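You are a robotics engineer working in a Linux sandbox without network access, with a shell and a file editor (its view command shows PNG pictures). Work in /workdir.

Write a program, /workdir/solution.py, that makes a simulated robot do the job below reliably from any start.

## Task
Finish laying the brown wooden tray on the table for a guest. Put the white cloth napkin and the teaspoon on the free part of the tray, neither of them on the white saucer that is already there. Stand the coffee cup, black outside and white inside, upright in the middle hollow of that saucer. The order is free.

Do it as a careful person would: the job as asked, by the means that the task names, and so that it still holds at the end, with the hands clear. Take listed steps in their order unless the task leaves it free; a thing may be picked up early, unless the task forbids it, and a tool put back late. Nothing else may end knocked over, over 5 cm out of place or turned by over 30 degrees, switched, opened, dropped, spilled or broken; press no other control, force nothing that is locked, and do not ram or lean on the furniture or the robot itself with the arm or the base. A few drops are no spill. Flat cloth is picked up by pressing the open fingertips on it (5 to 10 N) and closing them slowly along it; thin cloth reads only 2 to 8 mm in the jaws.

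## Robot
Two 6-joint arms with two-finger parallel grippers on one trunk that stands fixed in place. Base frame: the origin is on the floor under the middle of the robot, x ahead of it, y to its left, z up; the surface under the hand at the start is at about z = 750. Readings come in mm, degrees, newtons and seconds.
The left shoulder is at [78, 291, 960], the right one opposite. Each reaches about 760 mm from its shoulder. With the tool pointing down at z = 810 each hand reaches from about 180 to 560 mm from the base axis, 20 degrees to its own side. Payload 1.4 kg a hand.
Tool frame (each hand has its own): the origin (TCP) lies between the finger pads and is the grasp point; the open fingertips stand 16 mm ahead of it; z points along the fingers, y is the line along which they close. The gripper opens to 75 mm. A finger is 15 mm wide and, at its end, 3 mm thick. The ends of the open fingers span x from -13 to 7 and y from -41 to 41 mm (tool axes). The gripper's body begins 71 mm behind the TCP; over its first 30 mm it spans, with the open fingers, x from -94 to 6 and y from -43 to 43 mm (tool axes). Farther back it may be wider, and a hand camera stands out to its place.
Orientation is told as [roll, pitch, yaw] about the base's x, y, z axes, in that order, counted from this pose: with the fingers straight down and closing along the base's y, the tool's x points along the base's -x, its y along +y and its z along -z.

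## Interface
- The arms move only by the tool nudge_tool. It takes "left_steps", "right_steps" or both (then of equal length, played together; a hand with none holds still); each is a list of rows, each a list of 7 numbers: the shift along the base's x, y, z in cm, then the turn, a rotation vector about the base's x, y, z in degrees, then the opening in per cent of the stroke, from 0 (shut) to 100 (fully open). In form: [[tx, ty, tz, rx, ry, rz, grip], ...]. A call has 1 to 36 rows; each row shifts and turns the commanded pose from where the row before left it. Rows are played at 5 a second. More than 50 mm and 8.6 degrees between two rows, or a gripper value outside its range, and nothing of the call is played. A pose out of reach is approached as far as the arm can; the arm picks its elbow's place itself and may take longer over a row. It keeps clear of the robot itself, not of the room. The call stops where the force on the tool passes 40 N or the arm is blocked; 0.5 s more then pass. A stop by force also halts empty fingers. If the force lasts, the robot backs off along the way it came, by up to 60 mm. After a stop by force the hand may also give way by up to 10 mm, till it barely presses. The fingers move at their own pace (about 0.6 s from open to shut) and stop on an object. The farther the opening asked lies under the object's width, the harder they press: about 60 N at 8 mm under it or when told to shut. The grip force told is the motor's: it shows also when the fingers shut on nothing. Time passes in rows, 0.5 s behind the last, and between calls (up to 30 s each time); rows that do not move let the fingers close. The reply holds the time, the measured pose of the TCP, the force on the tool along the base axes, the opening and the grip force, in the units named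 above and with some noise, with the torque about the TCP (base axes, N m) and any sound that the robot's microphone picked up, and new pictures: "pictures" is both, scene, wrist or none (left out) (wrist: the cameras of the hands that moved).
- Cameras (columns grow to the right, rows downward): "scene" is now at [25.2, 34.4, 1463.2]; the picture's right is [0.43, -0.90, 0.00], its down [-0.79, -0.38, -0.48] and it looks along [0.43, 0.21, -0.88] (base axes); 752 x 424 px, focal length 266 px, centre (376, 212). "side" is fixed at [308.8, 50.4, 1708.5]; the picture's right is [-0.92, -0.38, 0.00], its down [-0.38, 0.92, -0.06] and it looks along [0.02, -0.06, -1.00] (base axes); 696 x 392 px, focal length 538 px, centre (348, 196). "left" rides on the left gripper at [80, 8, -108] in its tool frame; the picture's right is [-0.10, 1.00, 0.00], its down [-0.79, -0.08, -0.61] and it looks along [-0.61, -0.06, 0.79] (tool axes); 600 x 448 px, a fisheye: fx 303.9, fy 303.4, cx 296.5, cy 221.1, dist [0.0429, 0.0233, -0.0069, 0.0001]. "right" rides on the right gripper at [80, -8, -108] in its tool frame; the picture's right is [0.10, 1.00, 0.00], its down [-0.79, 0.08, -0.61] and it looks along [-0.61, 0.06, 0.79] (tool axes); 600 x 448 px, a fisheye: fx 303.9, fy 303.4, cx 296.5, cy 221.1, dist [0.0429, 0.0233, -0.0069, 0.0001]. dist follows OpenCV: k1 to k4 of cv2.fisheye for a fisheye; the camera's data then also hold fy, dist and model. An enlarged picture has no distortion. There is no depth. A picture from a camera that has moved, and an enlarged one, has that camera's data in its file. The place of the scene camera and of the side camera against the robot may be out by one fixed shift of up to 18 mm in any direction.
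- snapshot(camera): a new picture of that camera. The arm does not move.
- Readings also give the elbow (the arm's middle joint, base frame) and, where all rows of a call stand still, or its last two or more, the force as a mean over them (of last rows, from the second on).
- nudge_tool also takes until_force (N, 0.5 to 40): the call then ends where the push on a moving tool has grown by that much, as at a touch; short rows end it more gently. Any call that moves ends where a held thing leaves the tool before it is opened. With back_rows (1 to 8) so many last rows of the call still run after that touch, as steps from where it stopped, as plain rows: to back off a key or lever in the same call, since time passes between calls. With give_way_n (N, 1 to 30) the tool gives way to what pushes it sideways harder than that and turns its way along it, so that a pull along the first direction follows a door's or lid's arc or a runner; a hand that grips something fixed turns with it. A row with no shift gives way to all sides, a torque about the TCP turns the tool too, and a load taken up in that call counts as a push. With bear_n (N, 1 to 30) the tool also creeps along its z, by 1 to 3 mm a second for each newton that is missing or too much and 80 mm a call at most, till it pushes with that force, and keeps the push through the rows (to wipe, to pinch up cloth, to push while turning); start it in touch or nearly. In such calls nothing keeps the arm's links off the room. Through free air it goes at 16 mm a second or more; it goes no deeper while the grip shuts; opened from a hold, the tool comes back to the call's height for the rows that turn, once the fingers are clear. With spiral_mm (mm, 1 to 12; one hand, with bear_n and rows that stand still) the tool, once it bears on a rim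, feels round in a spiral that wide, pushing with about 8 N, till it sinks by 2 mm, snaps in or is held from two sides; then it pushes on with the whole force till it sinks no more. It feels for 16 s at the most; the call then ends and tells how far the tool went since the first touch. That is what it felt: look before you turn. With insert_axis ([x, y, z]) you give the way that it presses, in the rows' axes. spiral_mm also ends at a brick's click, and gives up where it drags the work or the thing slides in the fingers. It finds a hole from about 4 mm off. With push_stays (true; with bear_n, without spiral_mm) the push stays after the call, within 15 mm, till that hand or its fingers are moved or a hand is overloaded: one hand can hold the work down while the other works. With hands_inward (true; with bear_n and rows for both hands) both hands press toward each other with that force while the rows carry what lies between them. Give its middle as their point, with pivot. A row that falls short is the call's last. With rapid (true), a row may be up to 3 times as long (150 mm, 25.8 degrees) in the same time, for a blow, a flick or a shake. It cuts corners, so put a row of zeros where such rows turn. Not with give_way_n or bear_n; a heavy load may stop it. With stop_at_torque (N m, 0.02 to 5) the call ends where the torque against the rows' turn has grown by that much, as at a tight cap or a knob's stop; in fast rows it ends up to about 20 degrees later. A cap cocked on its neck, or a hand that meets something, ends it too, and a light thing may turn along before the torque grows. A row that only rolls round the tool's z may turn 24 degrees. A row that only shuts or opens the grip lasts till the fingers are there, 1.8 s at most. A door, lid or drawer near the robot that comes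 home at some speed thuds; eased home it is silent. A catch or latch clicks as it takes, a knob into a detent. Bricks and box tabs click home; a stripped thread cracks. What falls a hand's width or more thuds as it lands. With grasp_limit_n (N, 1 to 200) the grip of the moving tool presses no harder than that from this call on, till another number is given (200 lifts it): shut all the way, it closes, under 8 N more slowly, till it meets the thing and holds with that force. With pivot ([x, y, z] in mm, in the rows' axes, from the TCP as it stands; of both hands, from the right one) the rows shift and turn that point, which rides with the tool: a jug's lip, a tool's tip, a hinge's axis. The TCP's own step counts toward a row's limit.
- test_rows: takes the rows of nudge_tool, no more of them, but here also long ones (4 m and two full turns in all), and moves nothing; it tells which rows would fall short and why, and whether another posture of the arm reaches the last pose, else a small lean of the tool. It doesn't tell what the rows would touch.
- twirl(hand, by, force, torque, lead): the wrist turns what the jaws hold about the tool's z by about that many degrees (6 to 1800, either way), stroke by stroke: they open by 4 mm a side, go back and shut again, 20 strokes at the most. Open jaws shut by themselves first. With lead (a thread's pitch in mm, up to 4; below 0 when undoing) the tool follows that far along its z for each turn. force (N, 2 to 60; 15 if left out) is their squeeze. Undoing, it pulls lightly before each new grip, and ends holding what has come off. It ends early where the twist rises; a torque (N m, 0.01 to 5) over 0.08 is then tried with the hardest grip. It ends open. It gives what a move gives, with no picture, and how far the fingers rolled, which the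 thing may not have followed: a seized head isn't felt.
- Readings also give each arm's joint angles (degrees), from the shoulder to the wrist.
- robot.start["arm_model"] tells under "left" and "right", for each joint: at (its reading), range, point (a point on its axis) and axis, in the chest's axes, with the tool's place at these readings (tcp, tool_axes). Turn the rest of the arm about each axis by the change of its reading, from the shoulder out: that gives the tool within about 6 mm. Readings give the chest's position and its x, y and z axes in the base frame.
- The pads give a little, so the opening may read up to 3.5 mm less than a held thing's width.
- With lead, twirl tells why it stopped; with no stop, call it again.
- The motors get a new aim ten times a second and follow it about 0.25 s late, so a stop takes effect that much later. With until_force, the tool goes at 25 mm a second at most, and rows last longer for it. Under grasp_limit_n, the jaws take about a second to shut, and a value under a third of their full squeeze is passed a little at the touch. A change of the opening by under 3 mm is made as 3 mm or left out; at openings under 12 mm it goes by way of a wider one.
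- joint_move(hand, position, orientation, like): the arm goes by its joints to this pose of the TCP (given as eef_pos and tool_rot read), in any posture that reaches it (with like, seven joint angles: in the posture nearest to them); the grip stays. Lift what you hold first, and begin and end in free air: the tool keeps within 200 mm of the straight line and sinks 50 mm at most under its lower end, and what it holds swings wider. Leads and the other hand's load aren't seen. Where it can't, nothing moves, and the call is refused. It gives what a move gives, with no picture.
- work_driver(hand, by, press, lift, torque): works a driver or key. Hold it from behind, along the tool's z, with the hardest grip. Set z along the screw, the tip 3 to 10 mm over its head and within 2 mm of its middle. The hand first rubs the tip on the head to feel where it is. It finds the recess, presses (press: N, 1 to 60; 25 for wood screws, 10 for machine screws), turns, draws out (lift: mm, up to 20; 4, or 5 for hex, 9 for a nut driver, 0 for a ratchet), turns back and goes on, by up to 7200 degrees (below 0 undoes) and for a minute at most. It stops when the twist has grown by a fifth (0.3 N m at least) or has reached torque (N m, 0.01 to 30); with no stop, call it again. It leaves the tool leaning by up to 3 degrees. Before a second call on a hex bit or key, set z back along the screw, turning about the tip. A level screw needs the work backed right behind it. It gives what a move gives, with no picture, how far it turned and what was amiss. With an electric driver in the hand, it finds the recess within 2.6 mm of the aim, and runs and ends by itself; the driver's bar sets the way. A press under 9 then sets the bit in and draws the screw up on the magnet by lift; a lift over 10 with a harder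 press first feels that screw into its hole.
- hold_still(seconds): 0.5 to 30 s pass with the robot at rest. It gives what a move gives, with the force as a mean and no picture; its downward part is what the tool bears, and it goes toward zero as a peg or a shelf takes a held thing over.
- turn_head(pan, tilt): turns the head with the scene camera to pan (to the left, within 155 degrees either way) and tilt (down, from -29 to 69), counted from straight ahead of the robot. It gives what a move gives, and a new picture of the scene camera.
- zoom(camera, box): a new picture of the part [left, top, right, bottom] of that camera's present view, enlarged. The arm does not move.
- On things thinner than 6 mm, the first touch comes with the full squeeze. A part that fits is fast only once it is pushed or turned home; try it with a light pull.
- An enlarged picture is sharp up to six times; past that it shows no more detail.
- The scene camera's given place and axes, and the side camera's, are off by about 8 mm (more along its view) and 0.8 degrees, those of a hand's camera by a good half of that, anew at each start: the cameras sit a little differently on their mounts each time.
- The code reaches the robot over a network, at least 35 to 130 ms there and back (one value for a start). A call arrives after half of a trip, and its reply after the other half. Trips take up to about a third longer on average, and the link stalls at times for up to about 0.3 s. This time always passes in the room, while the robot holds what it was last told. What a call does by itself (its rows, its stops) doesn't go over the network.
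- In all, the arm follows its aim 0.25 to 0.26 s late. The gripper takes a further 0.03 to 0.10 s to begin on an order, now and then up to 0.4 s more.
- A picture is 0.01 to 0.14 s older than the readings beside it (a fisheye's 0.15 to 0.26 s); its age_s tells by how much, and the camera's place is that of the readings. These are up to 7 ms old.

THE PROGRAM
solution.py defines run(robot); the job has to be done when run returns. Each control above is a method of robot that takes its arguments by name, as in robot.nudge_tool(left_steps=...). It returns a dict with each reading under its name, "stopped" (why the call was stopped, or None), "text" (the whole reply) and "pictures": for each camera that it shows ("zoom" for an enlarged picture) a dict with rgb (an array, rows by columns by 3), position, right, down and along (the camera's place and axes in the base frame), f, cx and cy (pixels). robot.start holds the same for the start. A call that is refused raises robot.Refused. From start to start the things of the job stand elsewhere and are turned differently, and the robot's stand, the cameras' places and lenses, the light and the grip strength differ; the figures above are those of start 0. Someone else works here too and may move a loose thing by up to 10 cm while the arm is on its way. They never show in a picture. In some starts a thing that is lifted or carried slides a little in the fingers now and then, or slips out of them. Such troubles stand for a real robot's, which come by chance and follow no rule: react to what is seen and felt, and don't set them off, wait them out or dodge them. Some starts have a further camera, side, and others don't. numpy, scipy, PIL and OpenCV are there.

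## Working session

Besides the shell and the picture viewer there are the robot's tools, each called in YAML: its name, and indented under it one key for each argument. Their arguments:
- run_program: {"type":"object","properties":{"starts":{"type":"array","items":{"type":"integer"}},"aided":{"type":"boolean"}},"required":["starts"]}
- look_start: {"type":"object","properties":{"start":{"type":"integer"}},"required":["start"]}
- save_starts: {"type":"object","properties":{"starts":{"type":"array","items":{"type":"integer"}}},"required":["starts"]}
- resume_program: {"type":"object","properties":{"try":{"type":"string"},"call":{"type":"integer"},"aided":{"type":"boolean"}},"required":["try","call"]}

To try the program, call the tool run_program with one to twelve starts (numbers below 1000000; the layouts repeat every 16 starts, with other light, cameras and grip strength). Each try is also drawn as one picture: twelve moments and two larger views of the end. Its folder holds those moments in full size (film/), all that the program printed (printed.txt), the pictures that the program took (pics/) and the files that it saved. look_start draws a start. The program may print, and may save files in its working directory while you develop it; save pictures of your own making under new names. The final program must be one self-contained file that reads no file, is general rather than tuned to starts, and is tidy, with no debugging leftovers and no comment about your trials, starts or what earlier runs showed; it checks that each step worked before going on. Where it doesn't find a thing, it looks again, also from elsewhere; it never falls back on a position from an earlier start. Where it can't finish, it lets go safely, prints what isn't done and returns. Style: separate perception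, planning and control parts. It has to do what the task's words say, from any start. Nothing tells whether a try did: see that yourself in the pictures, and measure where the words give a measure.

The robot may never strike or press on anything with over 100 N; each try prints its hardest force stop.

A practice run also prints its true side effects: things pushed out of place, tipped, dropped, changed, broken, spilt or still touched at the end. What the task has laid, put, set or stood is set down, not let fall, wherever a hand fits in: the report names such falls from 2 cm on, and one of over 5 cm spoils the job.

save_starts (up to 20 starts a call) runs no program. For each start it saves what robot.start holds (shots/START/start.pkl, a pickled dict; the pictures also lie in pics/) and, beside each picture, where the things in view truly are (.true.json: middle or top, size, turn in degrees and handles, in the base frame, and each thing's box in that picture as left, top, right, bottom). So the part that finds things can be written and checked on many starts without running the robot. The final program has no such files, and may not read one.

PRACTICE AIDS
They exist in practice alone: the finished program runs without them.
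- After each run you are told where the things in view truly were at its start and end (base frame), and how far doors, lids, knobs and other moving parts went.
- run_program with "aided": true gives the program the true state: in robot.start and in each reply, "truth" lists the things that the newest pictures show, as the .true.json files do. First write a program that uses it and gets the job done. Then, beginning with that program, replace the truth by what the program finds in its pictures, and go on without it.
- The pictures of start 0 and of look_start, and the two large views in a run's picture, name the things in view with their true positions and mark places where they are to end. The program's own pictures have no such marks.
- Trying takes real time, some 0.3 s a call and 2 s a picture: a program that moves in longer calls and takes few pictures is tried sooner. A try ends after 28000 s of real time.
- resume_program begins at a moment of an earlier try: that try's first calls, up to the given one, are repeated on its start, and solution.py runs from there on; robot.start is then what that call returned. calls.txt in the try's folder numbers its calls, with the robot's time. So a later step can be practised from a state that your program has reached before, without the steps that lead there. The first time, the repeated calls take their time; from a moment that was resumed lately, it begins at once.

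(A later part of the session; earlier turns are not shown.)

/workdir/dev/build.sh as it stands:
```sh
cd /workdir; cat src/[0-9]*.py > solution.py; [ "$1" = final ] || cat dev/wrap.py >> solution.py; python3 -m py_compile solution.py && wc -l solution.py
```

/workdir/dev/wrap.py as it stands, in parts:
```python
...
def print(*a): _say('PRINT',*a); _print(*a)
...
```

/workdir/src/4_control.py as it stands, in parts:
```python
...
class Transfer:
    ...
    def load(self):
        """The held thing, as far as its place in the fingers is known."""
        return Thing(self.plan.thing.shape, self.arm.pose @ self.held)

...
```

View /workdir/dev/t.png

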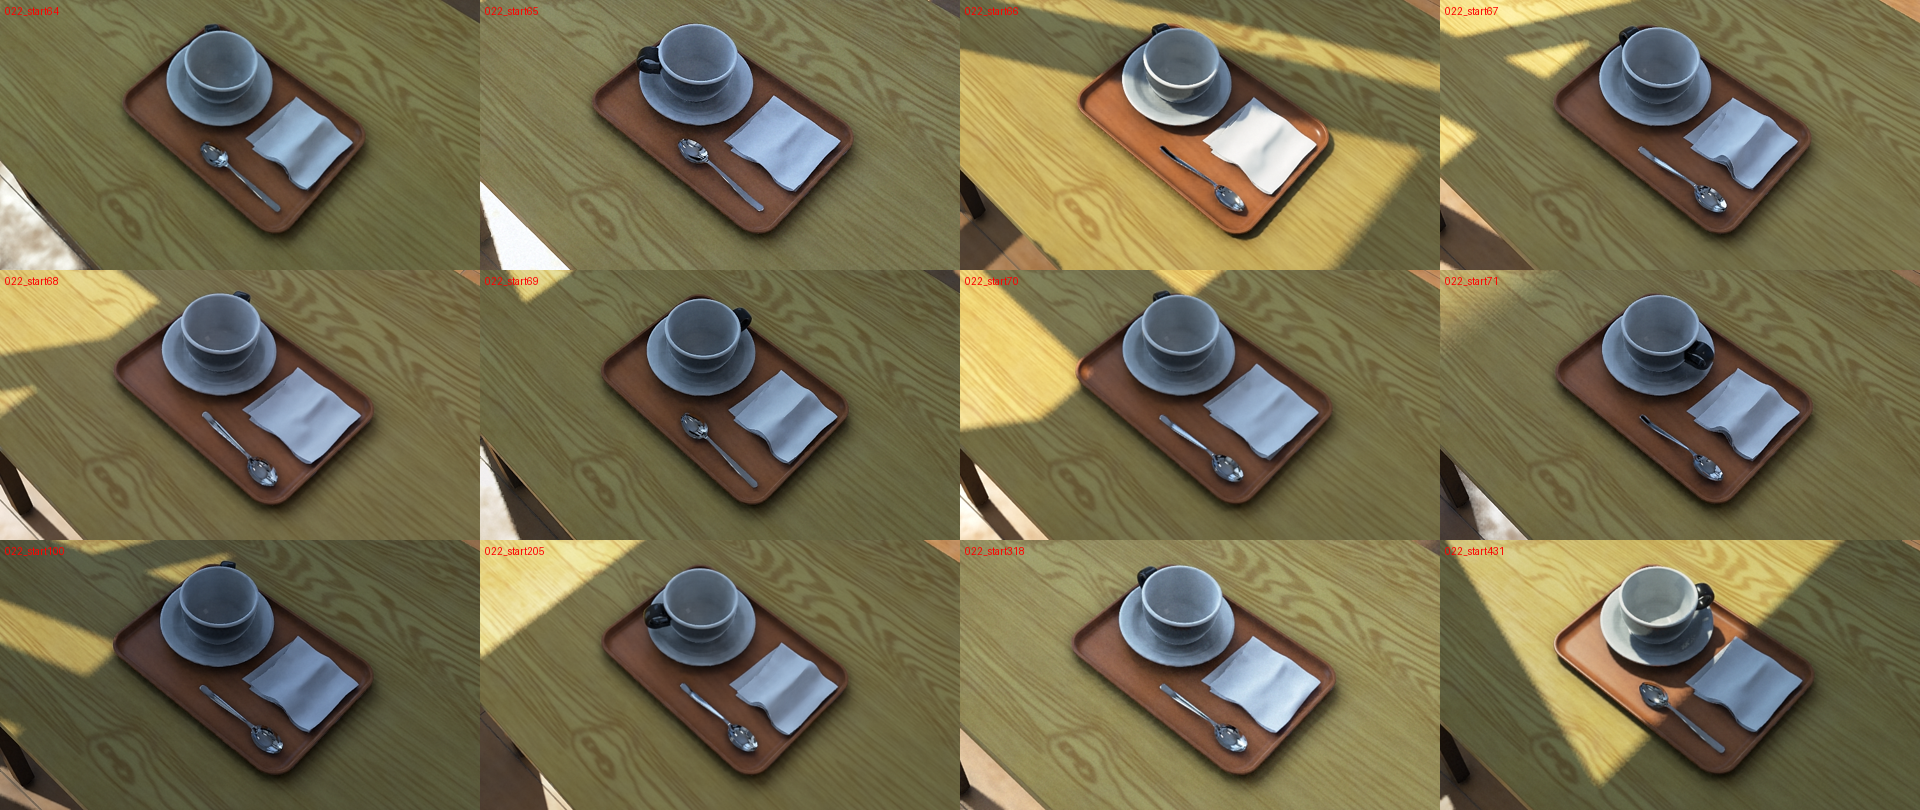

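View /workdir/runs/022_start65/film.png

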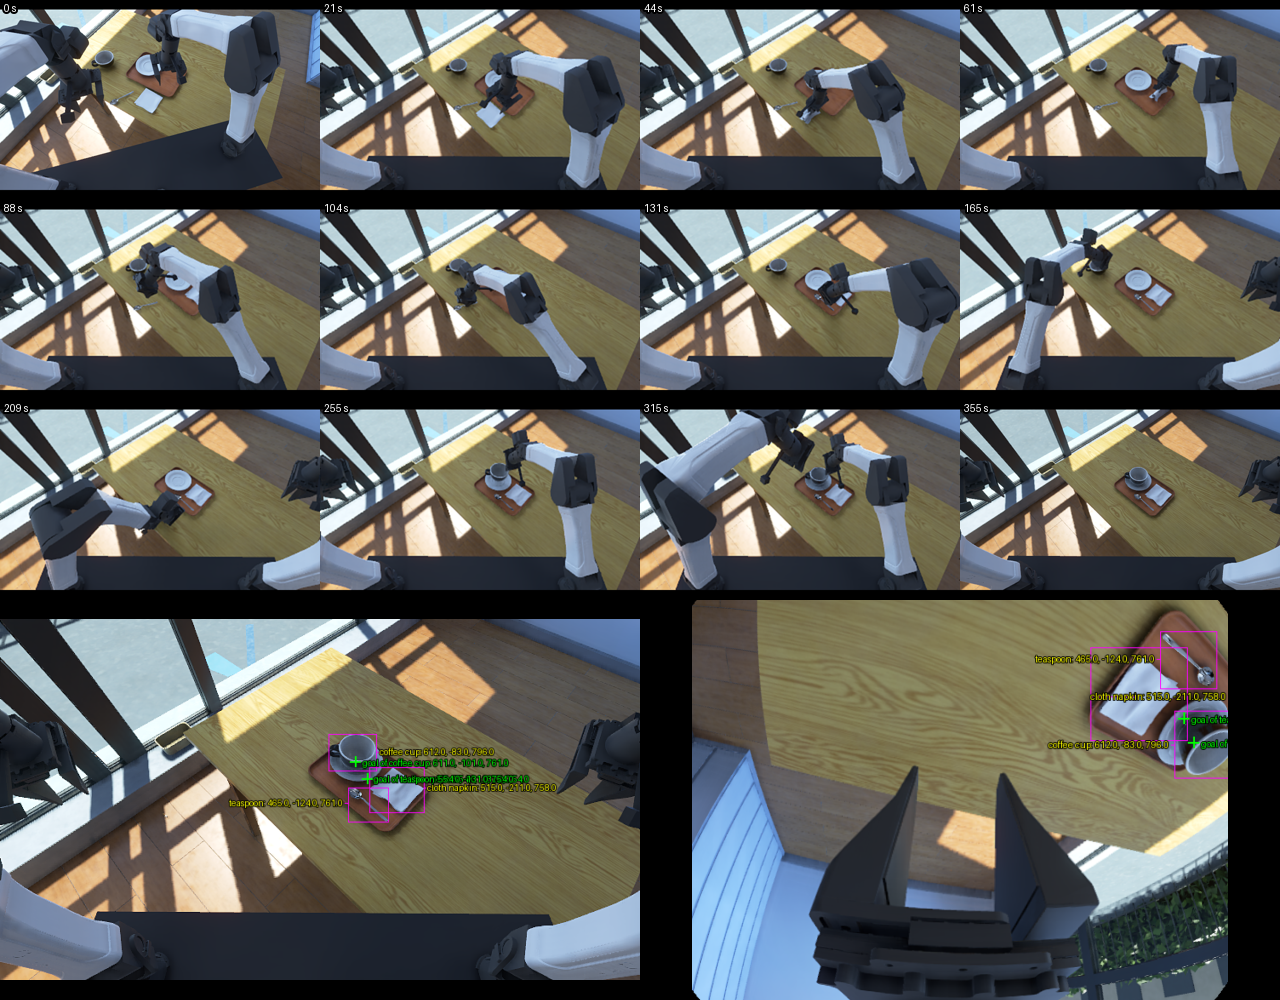

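run_program:
  starts: [1008,1025,1042,1059,1076,1093,1110,1127,1144,1161,1178,1195]

```text
start 1008: the program ran to its end; ended at 306 s after 170 calls; force stops 0; side effects: none; picture: runs/023_start1008/film.png
truly, at the start (base frame, mm): cloth napkin middle [287.0, -14.0, 752.0], its own corners [[295.0, 65.0, 751.0], [281.0, 58.0, 753.0], [286.0, 57.0, 753.0], [290.0, 59.0, 755.0]], 28% lying open; tray top [448.0, -96.0, 754.0], turned -134.0 degrees; teaspoon middle [278.0, 87.0, 757.0], turned 39.0 degrees; coffee cup middle [544.0, 245.0, 784.0], turned 5.0 degrees; saucer top [505.0, -65.0, 761.0], turned -135.0 degrees; wooden tray middle [448.0, -96.0, 757.0], turned -134.0 degrees; saucer middle [505.0, -65.0, 765.0], turned -135.0 degrees
truly, at the end (base frame, mm): cloth napkin middle [405.0, -174.0, 760.0], its own corners [[471.0, -198.0, 755.0], [472.0, -174.0, 755.0], [474.0, -176.0, 756.0], [476.0, -179.0, 758.0]], 24% lying open; tray top [447.0, -96.0, 754.0], turned -134.0 degrees; teaspoon middle [354.0, -90.0, 761.0], turned 49.0 degrees; coffee cup middle [517.0, -62.0, 796.0], turned 8.0 degrees; saucer top [505.0, -65.0, 761.0], turned -135.0 degrees
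The spoon: stopped in row 5 (right hand): the held thing left the tool; the commanded pose is now the measured one. Looking again.
The tray is laid.

start 1025: the program ran to its end; ended at 366 s after 225 calls; force stops 0; side effects: none; picture: runs/023_start1025/film.png
truly, at the start (base frame, mm): cloth napkin middle [393.0, -49.0, 752.0], its own corners [[401.0, 29.0, 751.0], [387.0, 23.0, 753.0], [392.0, 21.0, 753.0], [396.0, 24.0, 755.0]], 28% lying open; tray top [554.0, -132.0, 754.0], turned -134.0 degrees; teaspoon middle [444.0, 85.0, 757.0], turned 111.0 degrees; coffee cup middle [690.0, 153.0, 784.0], turned 97.0 degrees; saucer top [611.0, -101.0, 761.0], turned -135.0 degrees; wooden tray middle [554.0, -132.0, 757.0], turned -134.0 degrees; saucer middle [611.0, -101.0, 765.0], turned -135.0 degrees
truly, at the end (base frame, mm): cloth napkin middle [514.0, -213.0, 760.0], its own corners [[522.0, -137.0, 757.0], [506.0, -144.0, 757.0], [508.0, -148.0, 757.0], [508.0, -147.0, 759.0]], 25% lying open; tray top [554.0, -132.0, 754.0], turned -134.0 degrees; teaspoon middle [461.0, -125.0, 761.0], turned -134.0 degrees; coffee cup middle [606.0, -87.0, 796.0], turned 101.0 degrees; saucer top [612.0, -101.0, 761.0], turned -135.0 degrees
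The spoon: the hand doesn't see it where the head did. Looking again.
The spoon: stopped in row 11 (right hand): the held thing left the tool; the commanded pose is now the measured one. Looking again.
The tray is laid.

start 1042: the program ran to its end; ended at 289 s after 185 calls; force stops 0; side effects: none; picture: runs/023_start1042/film.png
truly, at the start (base frame, mm): cloth napkin middle [322.0, -49.0, 752.0], its own corners [[330.0, 30.0, 751.0], [316.0, 23.0, 753.0], [322.0, 21.0, 753.0], [325.0, 24.0, 755.0]], 28% lying open; tray top [483.0, -131.0, 754.0], turned -134.0 degrees; teaspoon middle [372.0, 84.0, 757.0], turned 132.0 degrees; coffee cup middle [586.0, 173.0, 784.0], turned 84.0 degrees; saucer top [540.0, -101.0, 761.0], turned -135.0 degrees; wooden tray middle [483.0, -131.0, 757.0], turned -134.0 degrees; saucer middle [540.0, -101.0, 765.0], turned -135.0 degrees
truly, at the end (base frame, mm): cloth napkin middle [438.0, -213.0, 758.0], its own corners [[434.0, -140.0, 755.0], [424.0, -143.0, 757.0], [431.0, -143.0, 758.0], [434.0, -142.0, 760.0]], 26% lying open; tray top [483.0, -131.0, 754.0], turned -134.0 degrees; teaspoon middle [389.0, -125.0, 761.0], turned -136.0 degrees; coffee cup middle [553.0, -93.0, 796.0], turned 27.0 degrees; saucer top [540.0, -100.0, 761.0], turned -135.0 degrees
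The cup: the hand doesn't see it where the head did. Looking again.
The tray is laid.

start 1059: the program ran to its end; ended at 217 s after 133 calls; force stops 0; side effects: none; picture: runs/023_start1059/film.png
truly, at the start (base frame, mm): cloth napkin middle [357.0, -84.0, 752.0], its own corners [[366.0, -6.0, 751.0], [351.0, -12.0, 753.0], [357.0, -14.0, 753.0], [361.0, -12.0, 755.0]], 28% lying open; tray top [518.0, -167.0, 754.0], turned -134.0 degrees; teaspoon middle [307.0, -4.0, 757.0], turned -128.0 degrees; coffee cup middle [532.0, 114.0, 784.0], turned 35.0 degrees; saucer top [576.0, -136.0, 761.0], turned -135.0 degrees; wooden tray middle [518.0, -167.0, 757.0], turned -134.0 degrees; saucer middle [576.0, -136.0, 765.0], turned -135.0 degrees
truly, at the end (base frame, mm): cloth napkin middle [479.0, -244.0, 758.0], its own corners [[487.0, -164.0, 755.0], [469.0, -173.0, 757.0], [472.0, -176.0, 758.0], [475.0, -175.0, 760.0]], 27% lying open; tray top [519.0, -167.0, 754.0], turned -134.0 degrees; teaspoon middle [429.0, -162.0, 761.0], turned -132.0 degrees; coffee cup middle [585.0, -129.0, 796.0], turned 34.0 degrees; saucer top [576.0, -136.0, 761.0], turned -135.0 degrees; wooden tray middle [519.0, -167.0, 757.0], turned -134.0 degrees
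The tray is laid.

start 1076: the program ran to its end; ended at 343 s after 220 calls; force stops 0; side effects: none; picture: runs/023_start1076/film.png
truly, at the start (base frame, mm): cloth napkin middle [393.0, 22.0, 752.0], its own corners [[401.0, 100.0, 751.0], [387.0, 94.0, 753.0], [392.0, 92.0, 753.0], [396.0, 94.0, 755.0]], 28% lying open; tray top [554.0, -61.0, 754.0], turned -134.0 degrees; teaspoon middle [462.0, 201.0, 757.0], turned -156.0 degrees; coffee cup middle [666.0, 335.0, 784.0], turned -12.0 degrees; saucer top [611.0, -30.0, 761.0], turned -135.0 degrees; wooden tray middle [554.0, -61.0, 757.0], turned -134.0 degrees; saucer middle [611.0, -30.0, 765.0], turned -135.0 degrees
truly, at the end (base frame, mm): cloth napkin middle [511.0, -142.0, 759.0], its own corners [[505.0, -73.0, 755.0], [499.0, -73.0, 757.0], [506.0, -73.0, 757.0], [509.0, -69.0, 759.0]], 25% lying open; tray top [553.0, -61.0, 754.0], turned -134.0 degrees; teaspoon middle [458.0, -52.0, 761.0], turned -132.0 degrees; coffee cup middle [620.0, -38.0, 796.0], turned -30.0 degrees; saucer top [611.0, -30.0, 761.0], turned -135.0 degrees
The spoon: stopped in row 4 (left hand): the held thing left the tool; the commanded pose is now the measured one. Looking again.
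The spoon: stopped in row 9 (left hand): the held thing left the tool; the commanded pose is now the measured one. Looking again.
The tray is laid.

start 1093: the program ran to its end; ended at 250 s after 153 calls; force stops 0; side effects: none; picture: runs/023_start1093/film.png
truly, at the start (base frame, mm): cloth napkin middle [322.0, 22.0, 752.0], its own corners [[330.0, 100.0, 751.0], [316.0, 94.0, 753.0], [322.0, 92.0, 753.0], [325.0, 94.0, 755.0]], 28% lying open; tray top [483.0, -61.0, 754.0], turned -134.0 degrees; teaspoon middle [403.0, 134.0, 757.0], turned -45.0 degrees; coffee cup middle [652.0, 164.0, 784.0], turned -28.0 degrees; saucer top [540.0, -30.0, 761.0], turned -135.0 degrees; wooden tray middle [483.0, -61.0, 757.0], turned -134.0 degrees; saucer middle [540.0, -30.0, 765.0], turned -135.0 degrees
truly, at the end (base frame, mm): cloth napkin middle [430.0, -155.0, 763.0], its own corners [[481.0, -171.0, 755.0], [472.0, -167.0, 758.0], [483.0, -170.0, 754.0], [499.0, -162.0, 756.0]], 22% lying open; tray top [483.0, -61.0, 754.0], turned -134.0 degrees; teaspoon middle [390.0, -54.0, 761.0], turned -130.0 degrees; coffee cup middle [546.0, -41.0, 796.0], turned -54.0 degrees; saucer top [541.0, -30.0, 761.0], turned -135.0 degrees
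The spoon: the hand doesn't see it where the head did. Looking again.
The tray is laid.

start 1110: the program ran to its end; ended at 239 s after 141 calls; force stops 0; side effects: none; picture: runs/023_start1110/film.png
truly, at the start (base frame, mm): cloth napkin middle [357.0, -14.0, 752.0], its own corners [[366.0, 65.0, 751.0], [351.0, 58.0, 753.0], [357.0, 57.0, 753.0], [361.0, 59.0, 755.0]], 28% lying open; tray top [518.0, -96.0, 754.0], turned -134.0 degrees; teaspoon middle [395.0, 110.0, 757.0], turned -33.0 degrees; coffee cup middle [662.0, 158.0, 784.0], turned 67.0 degrees; saucer top [576.0, -66.0, 761.0], turned -135.0 degrees; wooden tray middle [518.0, -96.0, 757.0], turned -134.0 degrees; saucer middle [576.0, -66.0, 765.0], turned -135.0 degrees
truly, at the end (base frame, mm): cloth napkin middle [471.0, -181.0, 760.0], its own corners [[479.0, -105.0, 755.0], [462.0, -114.0, 757.0], [465.0, -117.0, 757.0], [466.0, -115.0, 759.0]], 25% lying open; tray top [518.0, -96.0, 754.0], turned -134.0 degrees; teaspoon middle [424.0, -88.0, 761.0], turned 46.0 degrees; coffee cup middle [592.0, -68.0, 796.0], turned -1.0 degrees; saucer top [576.0, -66.0, 761.0], turned -135.0 degrees
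The tray is laid.

start 1127: the program ran to its end; ended at 229 s after 145 calls; force stops 0; side effects: none; picture: runs/023_start1127/film.png
truly, at the start (base frame, mm): cloth napkin middle [357.0, -14.0, 752.0], its own corners [[366.0, 65.0, 751.0], [351.0, 58.0, 753.0], [357.0, 57.0, 753.0], [361.0, 59.0, 755.0]], 28% lying open; tray top [518.0, -96.0, 754.0], turned -134.0 degrees; teaspoon middle [393.0, 78.0, 757.0], turned 129.0 degrees; coffee cup middle [584.0, 265.0, 784.0], turned -128.0 degrees; saucer top [576.0, -66.0, 761.0], turned -135.0 degrees; wooden tray middle [518.0, -96.0, 757.0], turned -134.0 degrees; saucer middle [576.0, -66.0, 765.0], turned -135.0 degrees
truly, at the end (base frame, mm): cloth napkin middle [468.0, -181.0, 762.0], its own corners [[450.0, -128.0, 755.0], [454.0, -114.0, 755.0], [458.0, -116.0, 756.0], [462.0, -115.0, 756.0]], 23% lying open; tray top [518.0, -96.0, 754.0], turned -134.0 degrees; teaspoon middle [428.0, -90.0, 761.0], turned -135.0 degrees; coffee cup middle [566.0, -77.0, 796.0], turned -127.0 degrees; saucer top [576.0, -66.0, 761.0], turned -135.0 degrees
The tray is laid.

start 1144: the program ran to its end; ended at 330 s after 216 calls; force stops 0; side effects: none; picture: runs/023_start1144/film.png
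truly, at the start (base frame, mm): cloth napkin middle [393.0, 22.0, 752.0], its own corners [[401.0, 100.0, 751.0], [387.0, 94.0, 753.0], [392.0, 92.0, 753.0], [396.0, 94.0, 755.0]], 28% lying open; tray top [554.0, -61.0, 754.0], turned -134.0 degrees; teaspoon middle [443.0, 137.0, 757.0], turned -45.0 degrees; coffee cup middle [652.0, 218.0, 784.0], turned 131.0 degrees; saucer top [611.0, -30.0, 761.0], turned -135.0 degrees; wooden tray middle [554.0, -61.0, 757.0], turned -134.0 degrees; saucer middle [611.0, -30.0, 765.0], turned -135.0 degrees
truly, at the end (base frame, mm): cloth napkin middle [512.0, -145.0, 763.0], its own corners [[517.0, -76.0, 755.0], [500.0, -83.0, 756.0], [503.0, -85.0, 757.0], [504.0, -85.0, 758.0]], 21% lying open; tray top [554.0, -61.0, 754.0], turned -134.0 degrees; teaspoon middle [459.0, -57.0, 761.0], turned 43.0 degrees; coffee cup middle [599.0, -19.0, 796.0], turned 132.0 degrees; saucer top [611.0, -30.0, 761.0], turned -135.0 degrees
The spoon: stopped in row 5 (left hand): the held thing left the tool; the commanded pose is now the measured one. Looking again.
The cup: stopped in row 8 (left hand): the held thing left the tool; the commanded pose is now the measured one. Looking again.
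The tray is laid.

start 1161: the program ran to its end; ended at 358 s after 238 calls; force stops 0; side effects: saucer was pushed out of place; picture: runs/023_start1161/film.png
truly, at the start (base frame, mm): cloth napkin middle [393.0, 22.0, 752.0], its own corners [[401.0, 100.0, 751.0], [387.0, 94.0, 753.0], [392.0, 92.0, 753.0], [396.0, 94.0, 755.0]], 28% lying open; tray top [554.0, -61.0, 754.0], turned -134.0 degrees; teaspoon middle [443.0, 140.0, 757.0], turned -21.0 degrees; coffee cup middle [645.0, 294.0, 784.0], turned 95.0 degrees; saucer top [611.0, -30.0, 761.0], turned -135.0 degrees; wooden tray middle [554.0, -61.0, 757.0], turned -134.0 degrees; saucer middle [611.0, -30.0, 765.0], turned -135.0 degrees
truly, at the end (base frame, mm): cloth napkin middle [494.0, -165.0, 763.0], its own corners [[490.0, -98.0, 755.0], [471.0, -106.0, 756.0], [474.0, -109.0, 757.0], [473.0, -109.0, 758.0]], 17% lying open; tray top [553.0, -61.0, 754.0], turned -134.0 degrees; teaspoon middle [461.0, -57.0, 761.0], turned 43.0 degrees; coffee cup middle [558.0, -110.0, 796.0], turned 19.0 degrees; saucer top [545.0, -114.0, 761.0], turned -164.0 degrees; saucer middle [545.0, -114.0, 765.0], turned -164.0 degrees
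The spoon: the hand doesn't see it where the head did. Looking again.
The cup: the saucer isn't where it was. Looking again.
The tray is laid.

start 1178: the program ran to its end; ended at 236 s after 148 calls; force stops 0; side effects: none; picture: runs/023_start1178/film.png
truly, at the start (base frame, mm): cloth napkin middle [357.0, -14.0, 752.0], its own corners [[366.0, 65.0, 751.0], [351.0, 58.0, 753.0], [357.0, 57.0, 753.0], [361.0, 59.0, 755.0]], 28% lying open; tray top [518.0, -96.0, 754.0], turned -134.0 degrees; teaspoon middle [407.0, 100.0, 757.0], turned 155.0 degrees; coffee cup middle [556.0, 212.0, 784.0], turned -23.0 degrees; saucer top [576.0, -65.0, 761.0], turned -135.0 degrees; wooden tray middle [518.0, -96.0, 757.0], turned -134.0 degrees; saucer middle [576.0, -65.0, 765.0], turned -135.0 degrees
truly, at the end (base frame, mm): cloth napkin middle [480.0, -173.0, 758.0], its own corners [[490.0, -93.0, 755.0], [472.0, -102.0, 758.0], [475.0, -105.0, 758.0], [477.0, -104.0, 760.0]], 28% lying open; tray top [518.0, -96.0, 754.0], turned -134.0 degrees; teaspoon middle [425.0, -87.0, 761.0], turned -134.0 degrees; coffee cup middle [589.0, -71.0, 796.0], turned -26.0 degrees; saucer top [576.0, -66.0, 761.0], turned -135.0 degrees
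The spoon: the hand doesn't see it where the head did. Looking again.
The tray is laid.

start 1195: the program ran to its end; ended at 246 s after 149 calls; force stops 0; side effects: none; picture: runs/023_start1195/film.png
truly, at the start (base frame, mm): cloth napkin middle [322.0, 22.0, 752.0], its own corners [[330.0, 100.0, 751.0], [316.0, 94.0, 753.0], [322.0, 92.0, 753.0], [325.0, 94.0, 755.0]], 28% lying open; tray top [483.0, -61.0, 754.0], turned -134.0 degrees; teaspoon middle [346.0, 170.0, 757.0], turned 44.0 degrees; coffee cup middle [561.0, 325.0, 784.0], turned 130.0 degrees; saucer top [540.0, -30.0, 761.0], turned -135.0 degrees; wooden tray middle [483.0, -61.0, 757.0], turned -134.0 degrees; saucer middle [540.0, -30.0, 765.0], turned -135.0 degrees
truly, at the end (base frame, mm): cloth napkin middle [438.0, -147.0, 760.0], its own corners [[448.0, -70.0, 756.0], [430.0, -78.0, 757.0], [429.0, -83.0, 757.0], [430.0, -82.0, 758.0]], 24% lying open; tray top [483.0, -61.0, 754.0], turned -134.0 degrees; teaspoon middle [385.0, -55.0, 761.0], turned 41.0 degrees; coffee cup middle [530.0, -18.0, 796.0], turned 132.0 degrees; saucer top [540.0, -31.0, 761.0], turned -135.0 degrees
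The tray is laid.
```

```bash
cd /workdir; awk '{printf "%s:%s:%s ", $1,$2,substr($4,1,1)}' runs/023_start1161/calls.txt | cut -c1200-; echo; ls runs/023_start1161/pics | grep png | tr '\n' ' '
```

```text
114:206.4:n 115:208.2:n 116:209.2:n 117:210.3:n 118:213.7:n 119:214.7:n 120:218.2:n 121:219.2:n 122:222.5:n 123:223.5:n 124:224.5:n 125:225.5:n 126:226.5:n 127:227.5:n 128:231.0:n 129:232.0:n 130:234.9:z 131:235.1:z 132:241.3:n 133:243.1:n 134:244.7:n 135:246.3:n 136:247.9:n 137:249.5:n 138:251.1:n 139:253.9:n 140:256.1:n 141:257.5:n 142:261.4:n 143:264.6:n 144:264.7:z 145:264.9:z 146:265.1:z 147:265.2:z 148:265.4:z 149:265.8:z 150:266.0:z 151:266.1:z 152:266.3:z 153:266.4:z 154:266.6:z 155:266.7:z 156:266.9:z 157:267.0:z 158:267.1:z 159:267.2:z 160:267.4:z 161:267.5:z 162:267.7:z 163:273.7:n 164:274.7:n 165:278.1:n 166:279.1:n 167:280.2:n 168:281.2:n 169:282.3:n 170:283.9:n 171:285.5:n 172:286.9:n 173:288.3:n 174:290.1:n 175:291.3:n 176:293.4:n 177:295.0:n 178:296.2:n 179:297.2:n 180:300.1:n 181:301.3:n 182:304.2:n 183:305.2:n 184:308.1:n 185:309.1:n 186:313.1:n 187:314.2:n 188:317.6:z 189:317.7:z 190:319.6:n 191:320.8:n 192:322.0:n 193:323.0:n 194:324.0:n 195:324.1:z 196:324.2:z 197:325.8:n 198:327.0:n 199:328.0:n 200:329.0:n 201:330.0:n 202:331.0:n 203:332.0:n 204:333.0:n 205:333.1:z 206:333.3:z 207:336.8:n 208:336.9:z 209:337.0:z 210:339.9:n 211:342.1:n 212:343.3:n 213:349.2:n 214:353.6:n 215:353.7:z 216:353.9:z 217:354.1:z 218:354.3:z 219:354.4:z 220:354.6:z 221:354.8:z 222:354.9:z 223:355.0:z 224:355.1:z 225:355.3:z 226:355.5:z 227:355.6:z 228:355.8:z 229:356.0:z 230:356.2:z 231:356.4:z 232:356.5:z 233:356.7:z 234:356.8:z 235:357.0:z 236:357.2:z 237:357.4:z 238:357.5:z 

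000_left.png 000_right.png 000_scene.png 000_side.png 004_scene.png 005_zoom.png 006_zoom.png 007_zoom.png 008_zoom.png 009_zoom.png 010_zoom.png 011_zoom.png 012_zoom.png 013_zoom.png 014_zoom.png 017_right.png 020_right.png 036_right.png 053_zoom.png 054_zoom.png 055_zoom.png 056_zoom.png 057_zoom.png 060_left.png 064_left.png 068_zoom.png 069_zoom.png 070_zoom.png 071_zoom.png 072_zoom.png 073_zoom.png 074_zoom.png 077_left.png 081_left.png 096_left.png 115_zoom.png 116_zoom.png 117_zoom.png 118_zoom.png 119_zoom.png 122_left.png 124_left.png 141_left.png 143_left.png 146_left.png 155_right.png 156_zoom.png 157_zoom.png 172_zoom.png 173_zoom.png 174_zoom.png 175_zoom.png 176_zoom.png 177_zoom.png 178_zoom.png 179_zoom.png 180_zoom.png 181_zoom.png 182_zoom.png 183_zoom.png 184_zoom.png 185_zoom.png 186_zoom.png 187_zoom.png 188_zoom.png 189_zoom.png 190_zoom.png 193_left.png 196_left.png 209_left.png 211_left.png 214_left.png 218_right.png 219_zoom.png 220_zoom.png 227_zoom.png 228_zoom.png 237_zoom.png 238_zoom.png 240_zoom.png 241_zoom.png 248_zoom.png 249_zoom.png 250_zoom.png 251_zoom.png 252_zoom.png 253_zoom.png 254_zoom.png 255_zoom.png 256_zoom.png 257_zoom.png 258_zoom.png 259_zoom.png 260_zoom.png 261_zoom.png 262_zoom.png 263_zoom.png 264_zoom.png 265_zoom.png 266_zoom.png 267_zoom.png 268_zoom.png 269_zoom.png 270_zoom.png 271_zoom.png 
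```

View /workdir/runs/023_start1161/film.png

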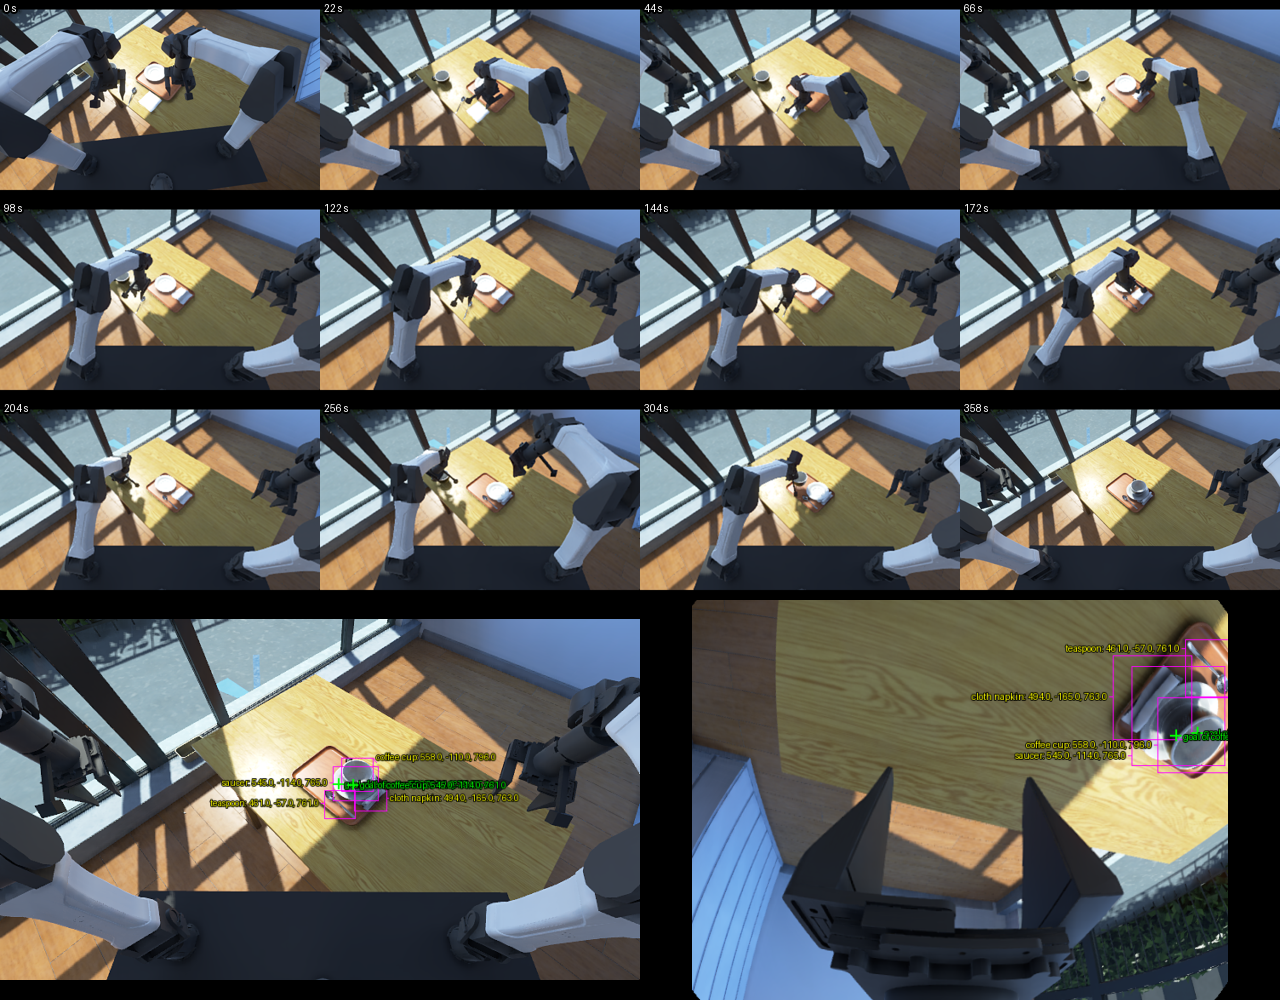

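```bash
cd /workdir && cat dev/tile.py; P=runs/023_start1161/pics; python3 dev/tile.py dev/t.png 3 1.0 $P/122_left.png $P/124_left.png $P/141_left.png $P/143_left.png $P/146_left.png $P/155_right.png; python3 dev/tile.py dev/t2.png 3 0.8 $P/115_zoom.png $P/156_zoom.png $P/157_zoom.png; sed -n 98,131p runs/023_start1161/calls.txt | awk '{printf "%s:%s:%s ", $1,$2,substr($4,1,1)}'; for k in 122 124 141 143 146; do python3 -c "
import json; d=json.load(open('$P/${k}_left.json')); print($k,d['position'],d['along'])"; done
```

```text
import sys,cv2,numpy as np,os
def tile(ims,out,cols=2,sc=1.0,labels=None):
    h=max(i.shape[0] for i in ims);w=max(i.shape[1] for i in ims)
    rows=(len(ims)+cols-1)//cols
    M=np.zeros((rows*h,cols*w,3),np.uint8)
    for k,i in enumerate(ims):
        i=i.copy()
        if i.ndim==2: i=cv2.cvtColor(i,cv2.COLOR_GRAY2BGR)
        if labels: cv2.putText(i,str(labels[k]),(5,22),0,.7,(0,0,255),2)
        M[k//cols*h:k//cols*h+i.shape[0],k%cols*w:k%cols*w+i.shape[1]]=i
    cv2.imwrite(out,M if sc==1 else cv2.resize(M,None,fx=sc,fy=sc,interpolation=cv2.INTER_AREA))
if __name__=='__main__':
    out,cols,sc=sys.argv[1],int(sys.argv[2]),float(sys.argv[3]); fs=sys.argv[4:]
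    tile([cv2.imread(f) for f in fs],out,cols,sc,[os.path.basename(f)[:-4] for f in fs])
98:178.4:z 99:183.8:n 100:184.8:n 101:188.1:n 102:189.1:n 103:190.2:n 104:191.2:n 105:192.2:n 106:193.8:n 107:195.4:n 108:197.0:n 109:198.6:n 110:200.0:n 111:201.4:n 112:203.2:n 113:204.4:n 114:206.4:n 115:208.2:n 116:209.2:n 117:210.3:n 118:213.7:n 119:214.7:n 120:218.2:n 121:219.2:n 122:222.5:n 123:223.5:n 124:224.5:n 125:225.5:n 126:226.5:n 127:227.5:n 128:231.0:n 129:232.0:n 130:234.9:z 131:235.1:z 122 [540.2, 167.5, 954.1] [0.4008, 0.8936, -0.202]
124 [553.7, 178.7, 896.4] [0.3741, 0.9049, -0.2028]
141 [547.6, 172.4, 878.4] [0.3826, 0.9077, -0.1723]
143 [505.3, 126.5, 875.9] [0.7682, 0.6164, -0.1731]
146 [491.6, 94.5, 890.7] [0.9767, 0.1487, -0.1549]
```

View /workdir/dev/t.png

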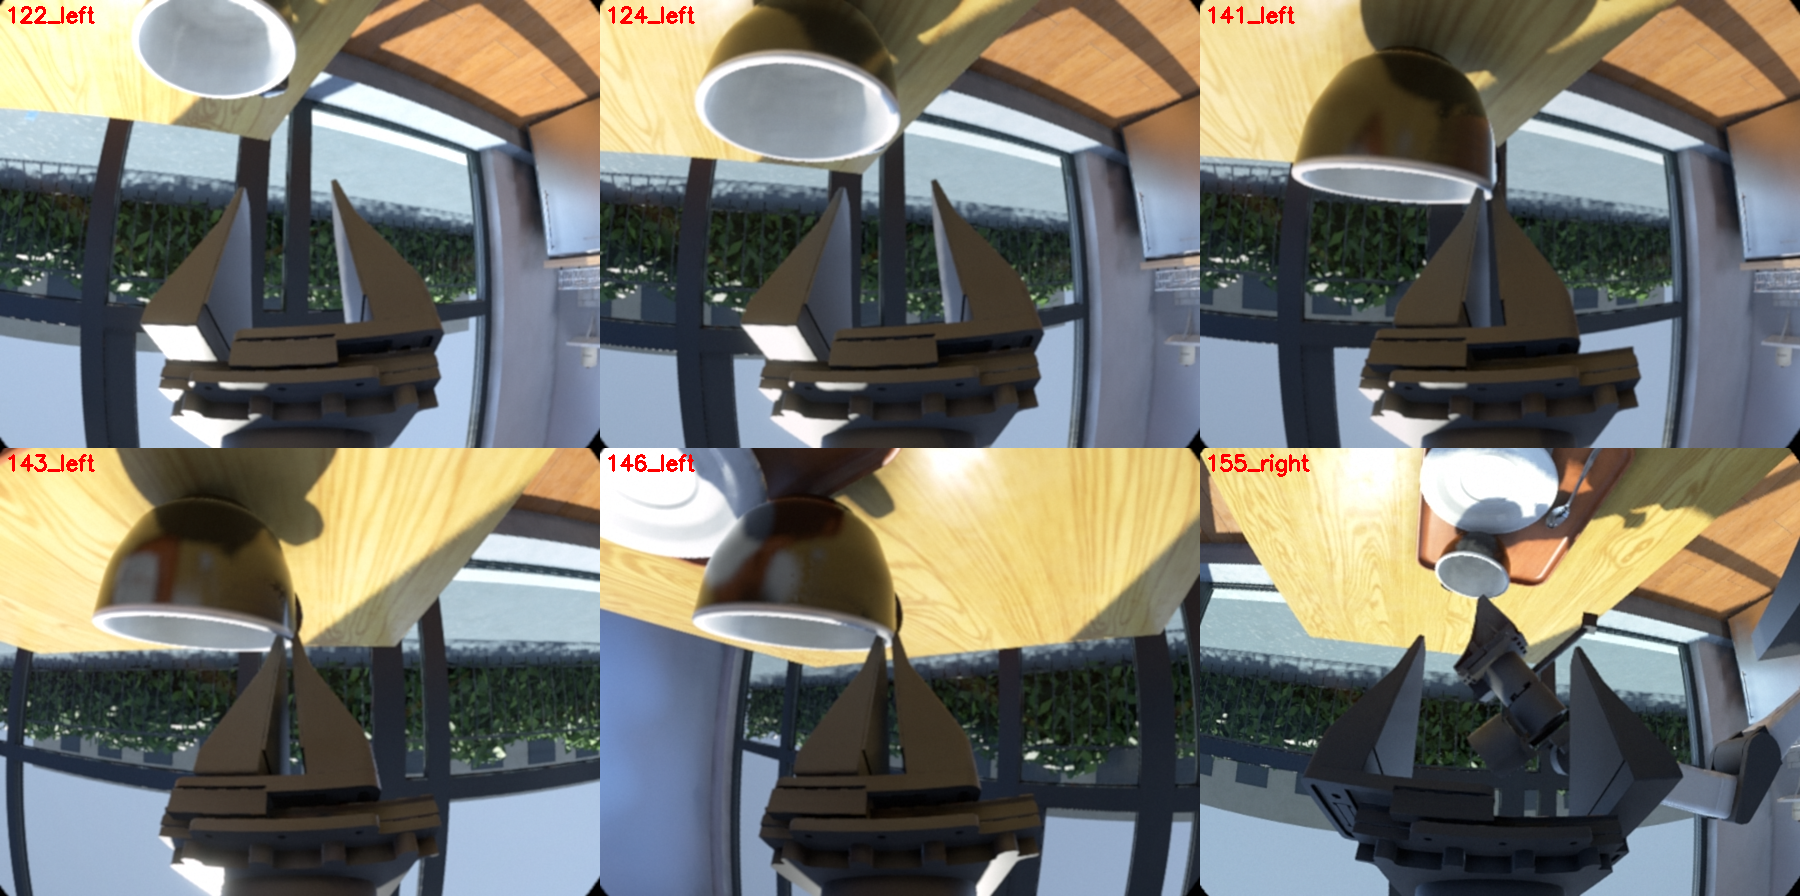

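View /workdir/dev/t2.png

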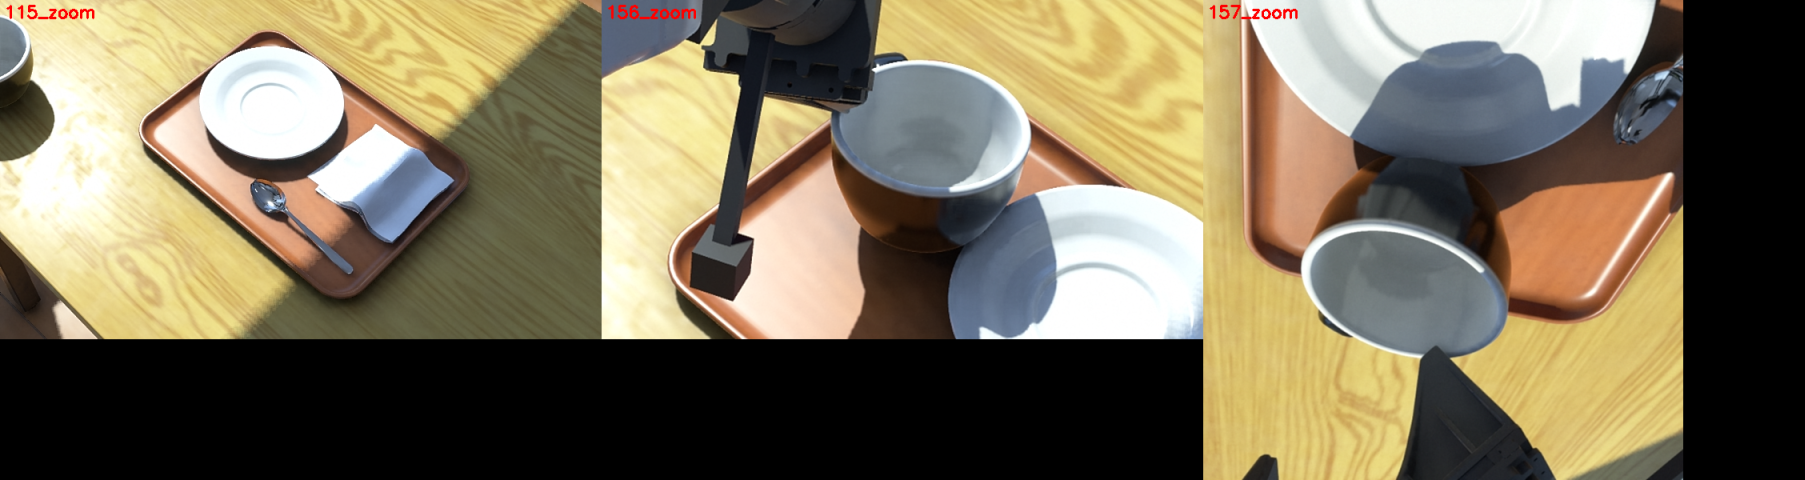

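```bash
cd /workdir && sh dev/build.sh && cat dev/slide.py dev/lib.py
```

```text
1595 solution.py
import sys,pickle,re,numpy as np
np.set_printoptions(precision=0,suppress=True,linewidth=220)
for run in sys.argv[1:]:
    L=pickle.load(open(run+'/log.pkl','rb')); N=open(run+'/notes.txt').read().split('\n'); hand=None
    for l in N:
        m=re.match(r'\[(\d+)\] +(PLAN (\w+) (\w+).*tilt (\d+)|took|carried)',l)
        if not m: continue
        if m[3]: name,hand,tilt=m[3],m[4],m[5]
        elif name=='cup' and m[2]=='took': i0=int(m[1])-1
        elif name=='cup':
            o=[]
            for i in range(i0,int(m[1])):
                r=L[i][2]; t=[t for t in r.get('truth',[]) if t['name']=='coffee cup']
                if t: o.append(f"z{t[0]['foot_top_z'][0]-750:.0f} d{np.mean(t[0]['foot_top_z'])-r[hand+'_eef_pos'][2]:.0f} t{t[0]['tilt']} g{r[hand+'_finger_gap']}")
            print(run[6:],hand[0],tilt,'F',L[i0][2][hand+'_grip_force'],' | '.join(o))
import sys,pickle,glob,time; sys.path.insert(0,'/workdir/dev')
from tile import tile
exec(''.join(open(f).read() for f in sorted(glob.glob('/workdir/src/[0-9]*.py'))))
np.set_printoptions(precision=1,suppress=True,linewidth=190,sign=' ')
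def truth(r): return {t['name']+('T' if 'top' in t and t['name']=='saucer' else ''):t for t in r.get('truth',[])}
def true_things(T):
    o={}
    if 'tray' in T: o['tray']=Thing(TRAY,Pose(T['tray']['top'][:2]+[750],turn(T['tray']['yaw']*UP)))
    if 'saucerT' in T: o['saucer']=Thing(SAUCER,Pose(T['saucerT']['top'][:2]+[754]))
    if 'coffee cup' in T:
        c=T['coffee cup']; o['cup']=Thing(CUP,Pose(np.array(c['centre'])-14.5*heading(c['yaw'])-34.5*UP,turn(c['yaw']*UP)))
    if 'teaspoon' in T:
        c=T['teaspoon']; o['spoon']=Thing(SPOON,Pose(np.array(c['centre'])-7*UP,turn(c['yaw']*UP)))
    if 'cloth napkin' in T:
        c=T['cloth napkin']; p=Pose(c['centre'][:2]+[750]); k=np.array(c['corners']); k[:,2]=755; o['napkin']=Thing(cloth_shape(spaced(k,80)-p.pos),p)
    return o
def draw(pic,view,things,masks=True):
    im=np.ascontiguousarray(pic['rgb'][:,:,::-1]).copy()
    if masks: im[view.clear==0]=im[view.clear==0]//2+np.array([60,0,60],np.uint8)
    for t in things:
        for p in view.silhouette(t.outline,t.shape.bead)[0]:
            if abs(p).max()<3000: cv2.circle(im,(int(round(p[0])),int(round(p[1]))),1,(0,0,255),-1)
    return im
RUNS=['005_start1','006_start2','006_start4','006_start5','006_start9','006_start14']
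def load(run): return pickle.load(open(f'/workdir/runs/{run}/log.pkl','rb'))
```

run_program:
  starts: [1161]
  aided: true

```text
start 1161: the program ran to its end; ended at 383 s after 276 calls; force stops 0; side effects: saucer was pushed out of place; picture: runs/024_start1161/film.png
truly, at the start (base frame, mm): cloth napkin middle [393.0, 22.0, 752.0], its own corners [[401.0, 100.0, 751.0], [387.0, 94.0, 753.0], [392.0, 92.0, 753.0], [396.0, 94.0, 755.0]], 28% lying open; tray top [554.0, -61.0, 754.0], turned -134.0 degrees; teaspoon middle [443.0, 140.0, 757.0], turned -21.0 degrees; coffee cup middle [645.0, 294.0, 784.0], turned 95.0 degrees; saucer top [611.0, -30.0, 761.0], turned -135.0 degrees; wooden tray middle [554.0, -61.0, 757.0], turned -134.0 degrees; saucer middle [611.0, -30.0, 765.0], turned -135.0 degrees
truly, at the end (base frame, mm): cloth napkin middle [488.0, -180.0, 764.0], its own corners [[469.0, -142.0, 756.0], [464.0, -145.0, 754.0], [481.0, -126.0, 755.0], [491.0, -121.0, 766.0]], 14% lying open; tray top [553.0, -62.0, 754.0], turned -134.0 degrees; teaspoon middle [463.0, -59.0, 761.0], turned 46.0 degrees; coffee cup middle [608.0, 236.0, 784.0], turned 106.0 degrees; saucer top [525.0, -198.0, 772.0], turned 180.0 degrees; saucer middle [526.0, -197.0, 776.0], turned 180.0 degrees
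The cup: the saucer isn't where it was. Looking again.
The cup: the hand doesn't see it where the head did. Looking again.
The cup: the hand's way leads out of its reach. Looking again.
Not done: the saucer can't be found.
Not done: the cup isn't in its place.
Not done: the spoon isn't in its place.
Not done: the napkin isn't in its place.
```

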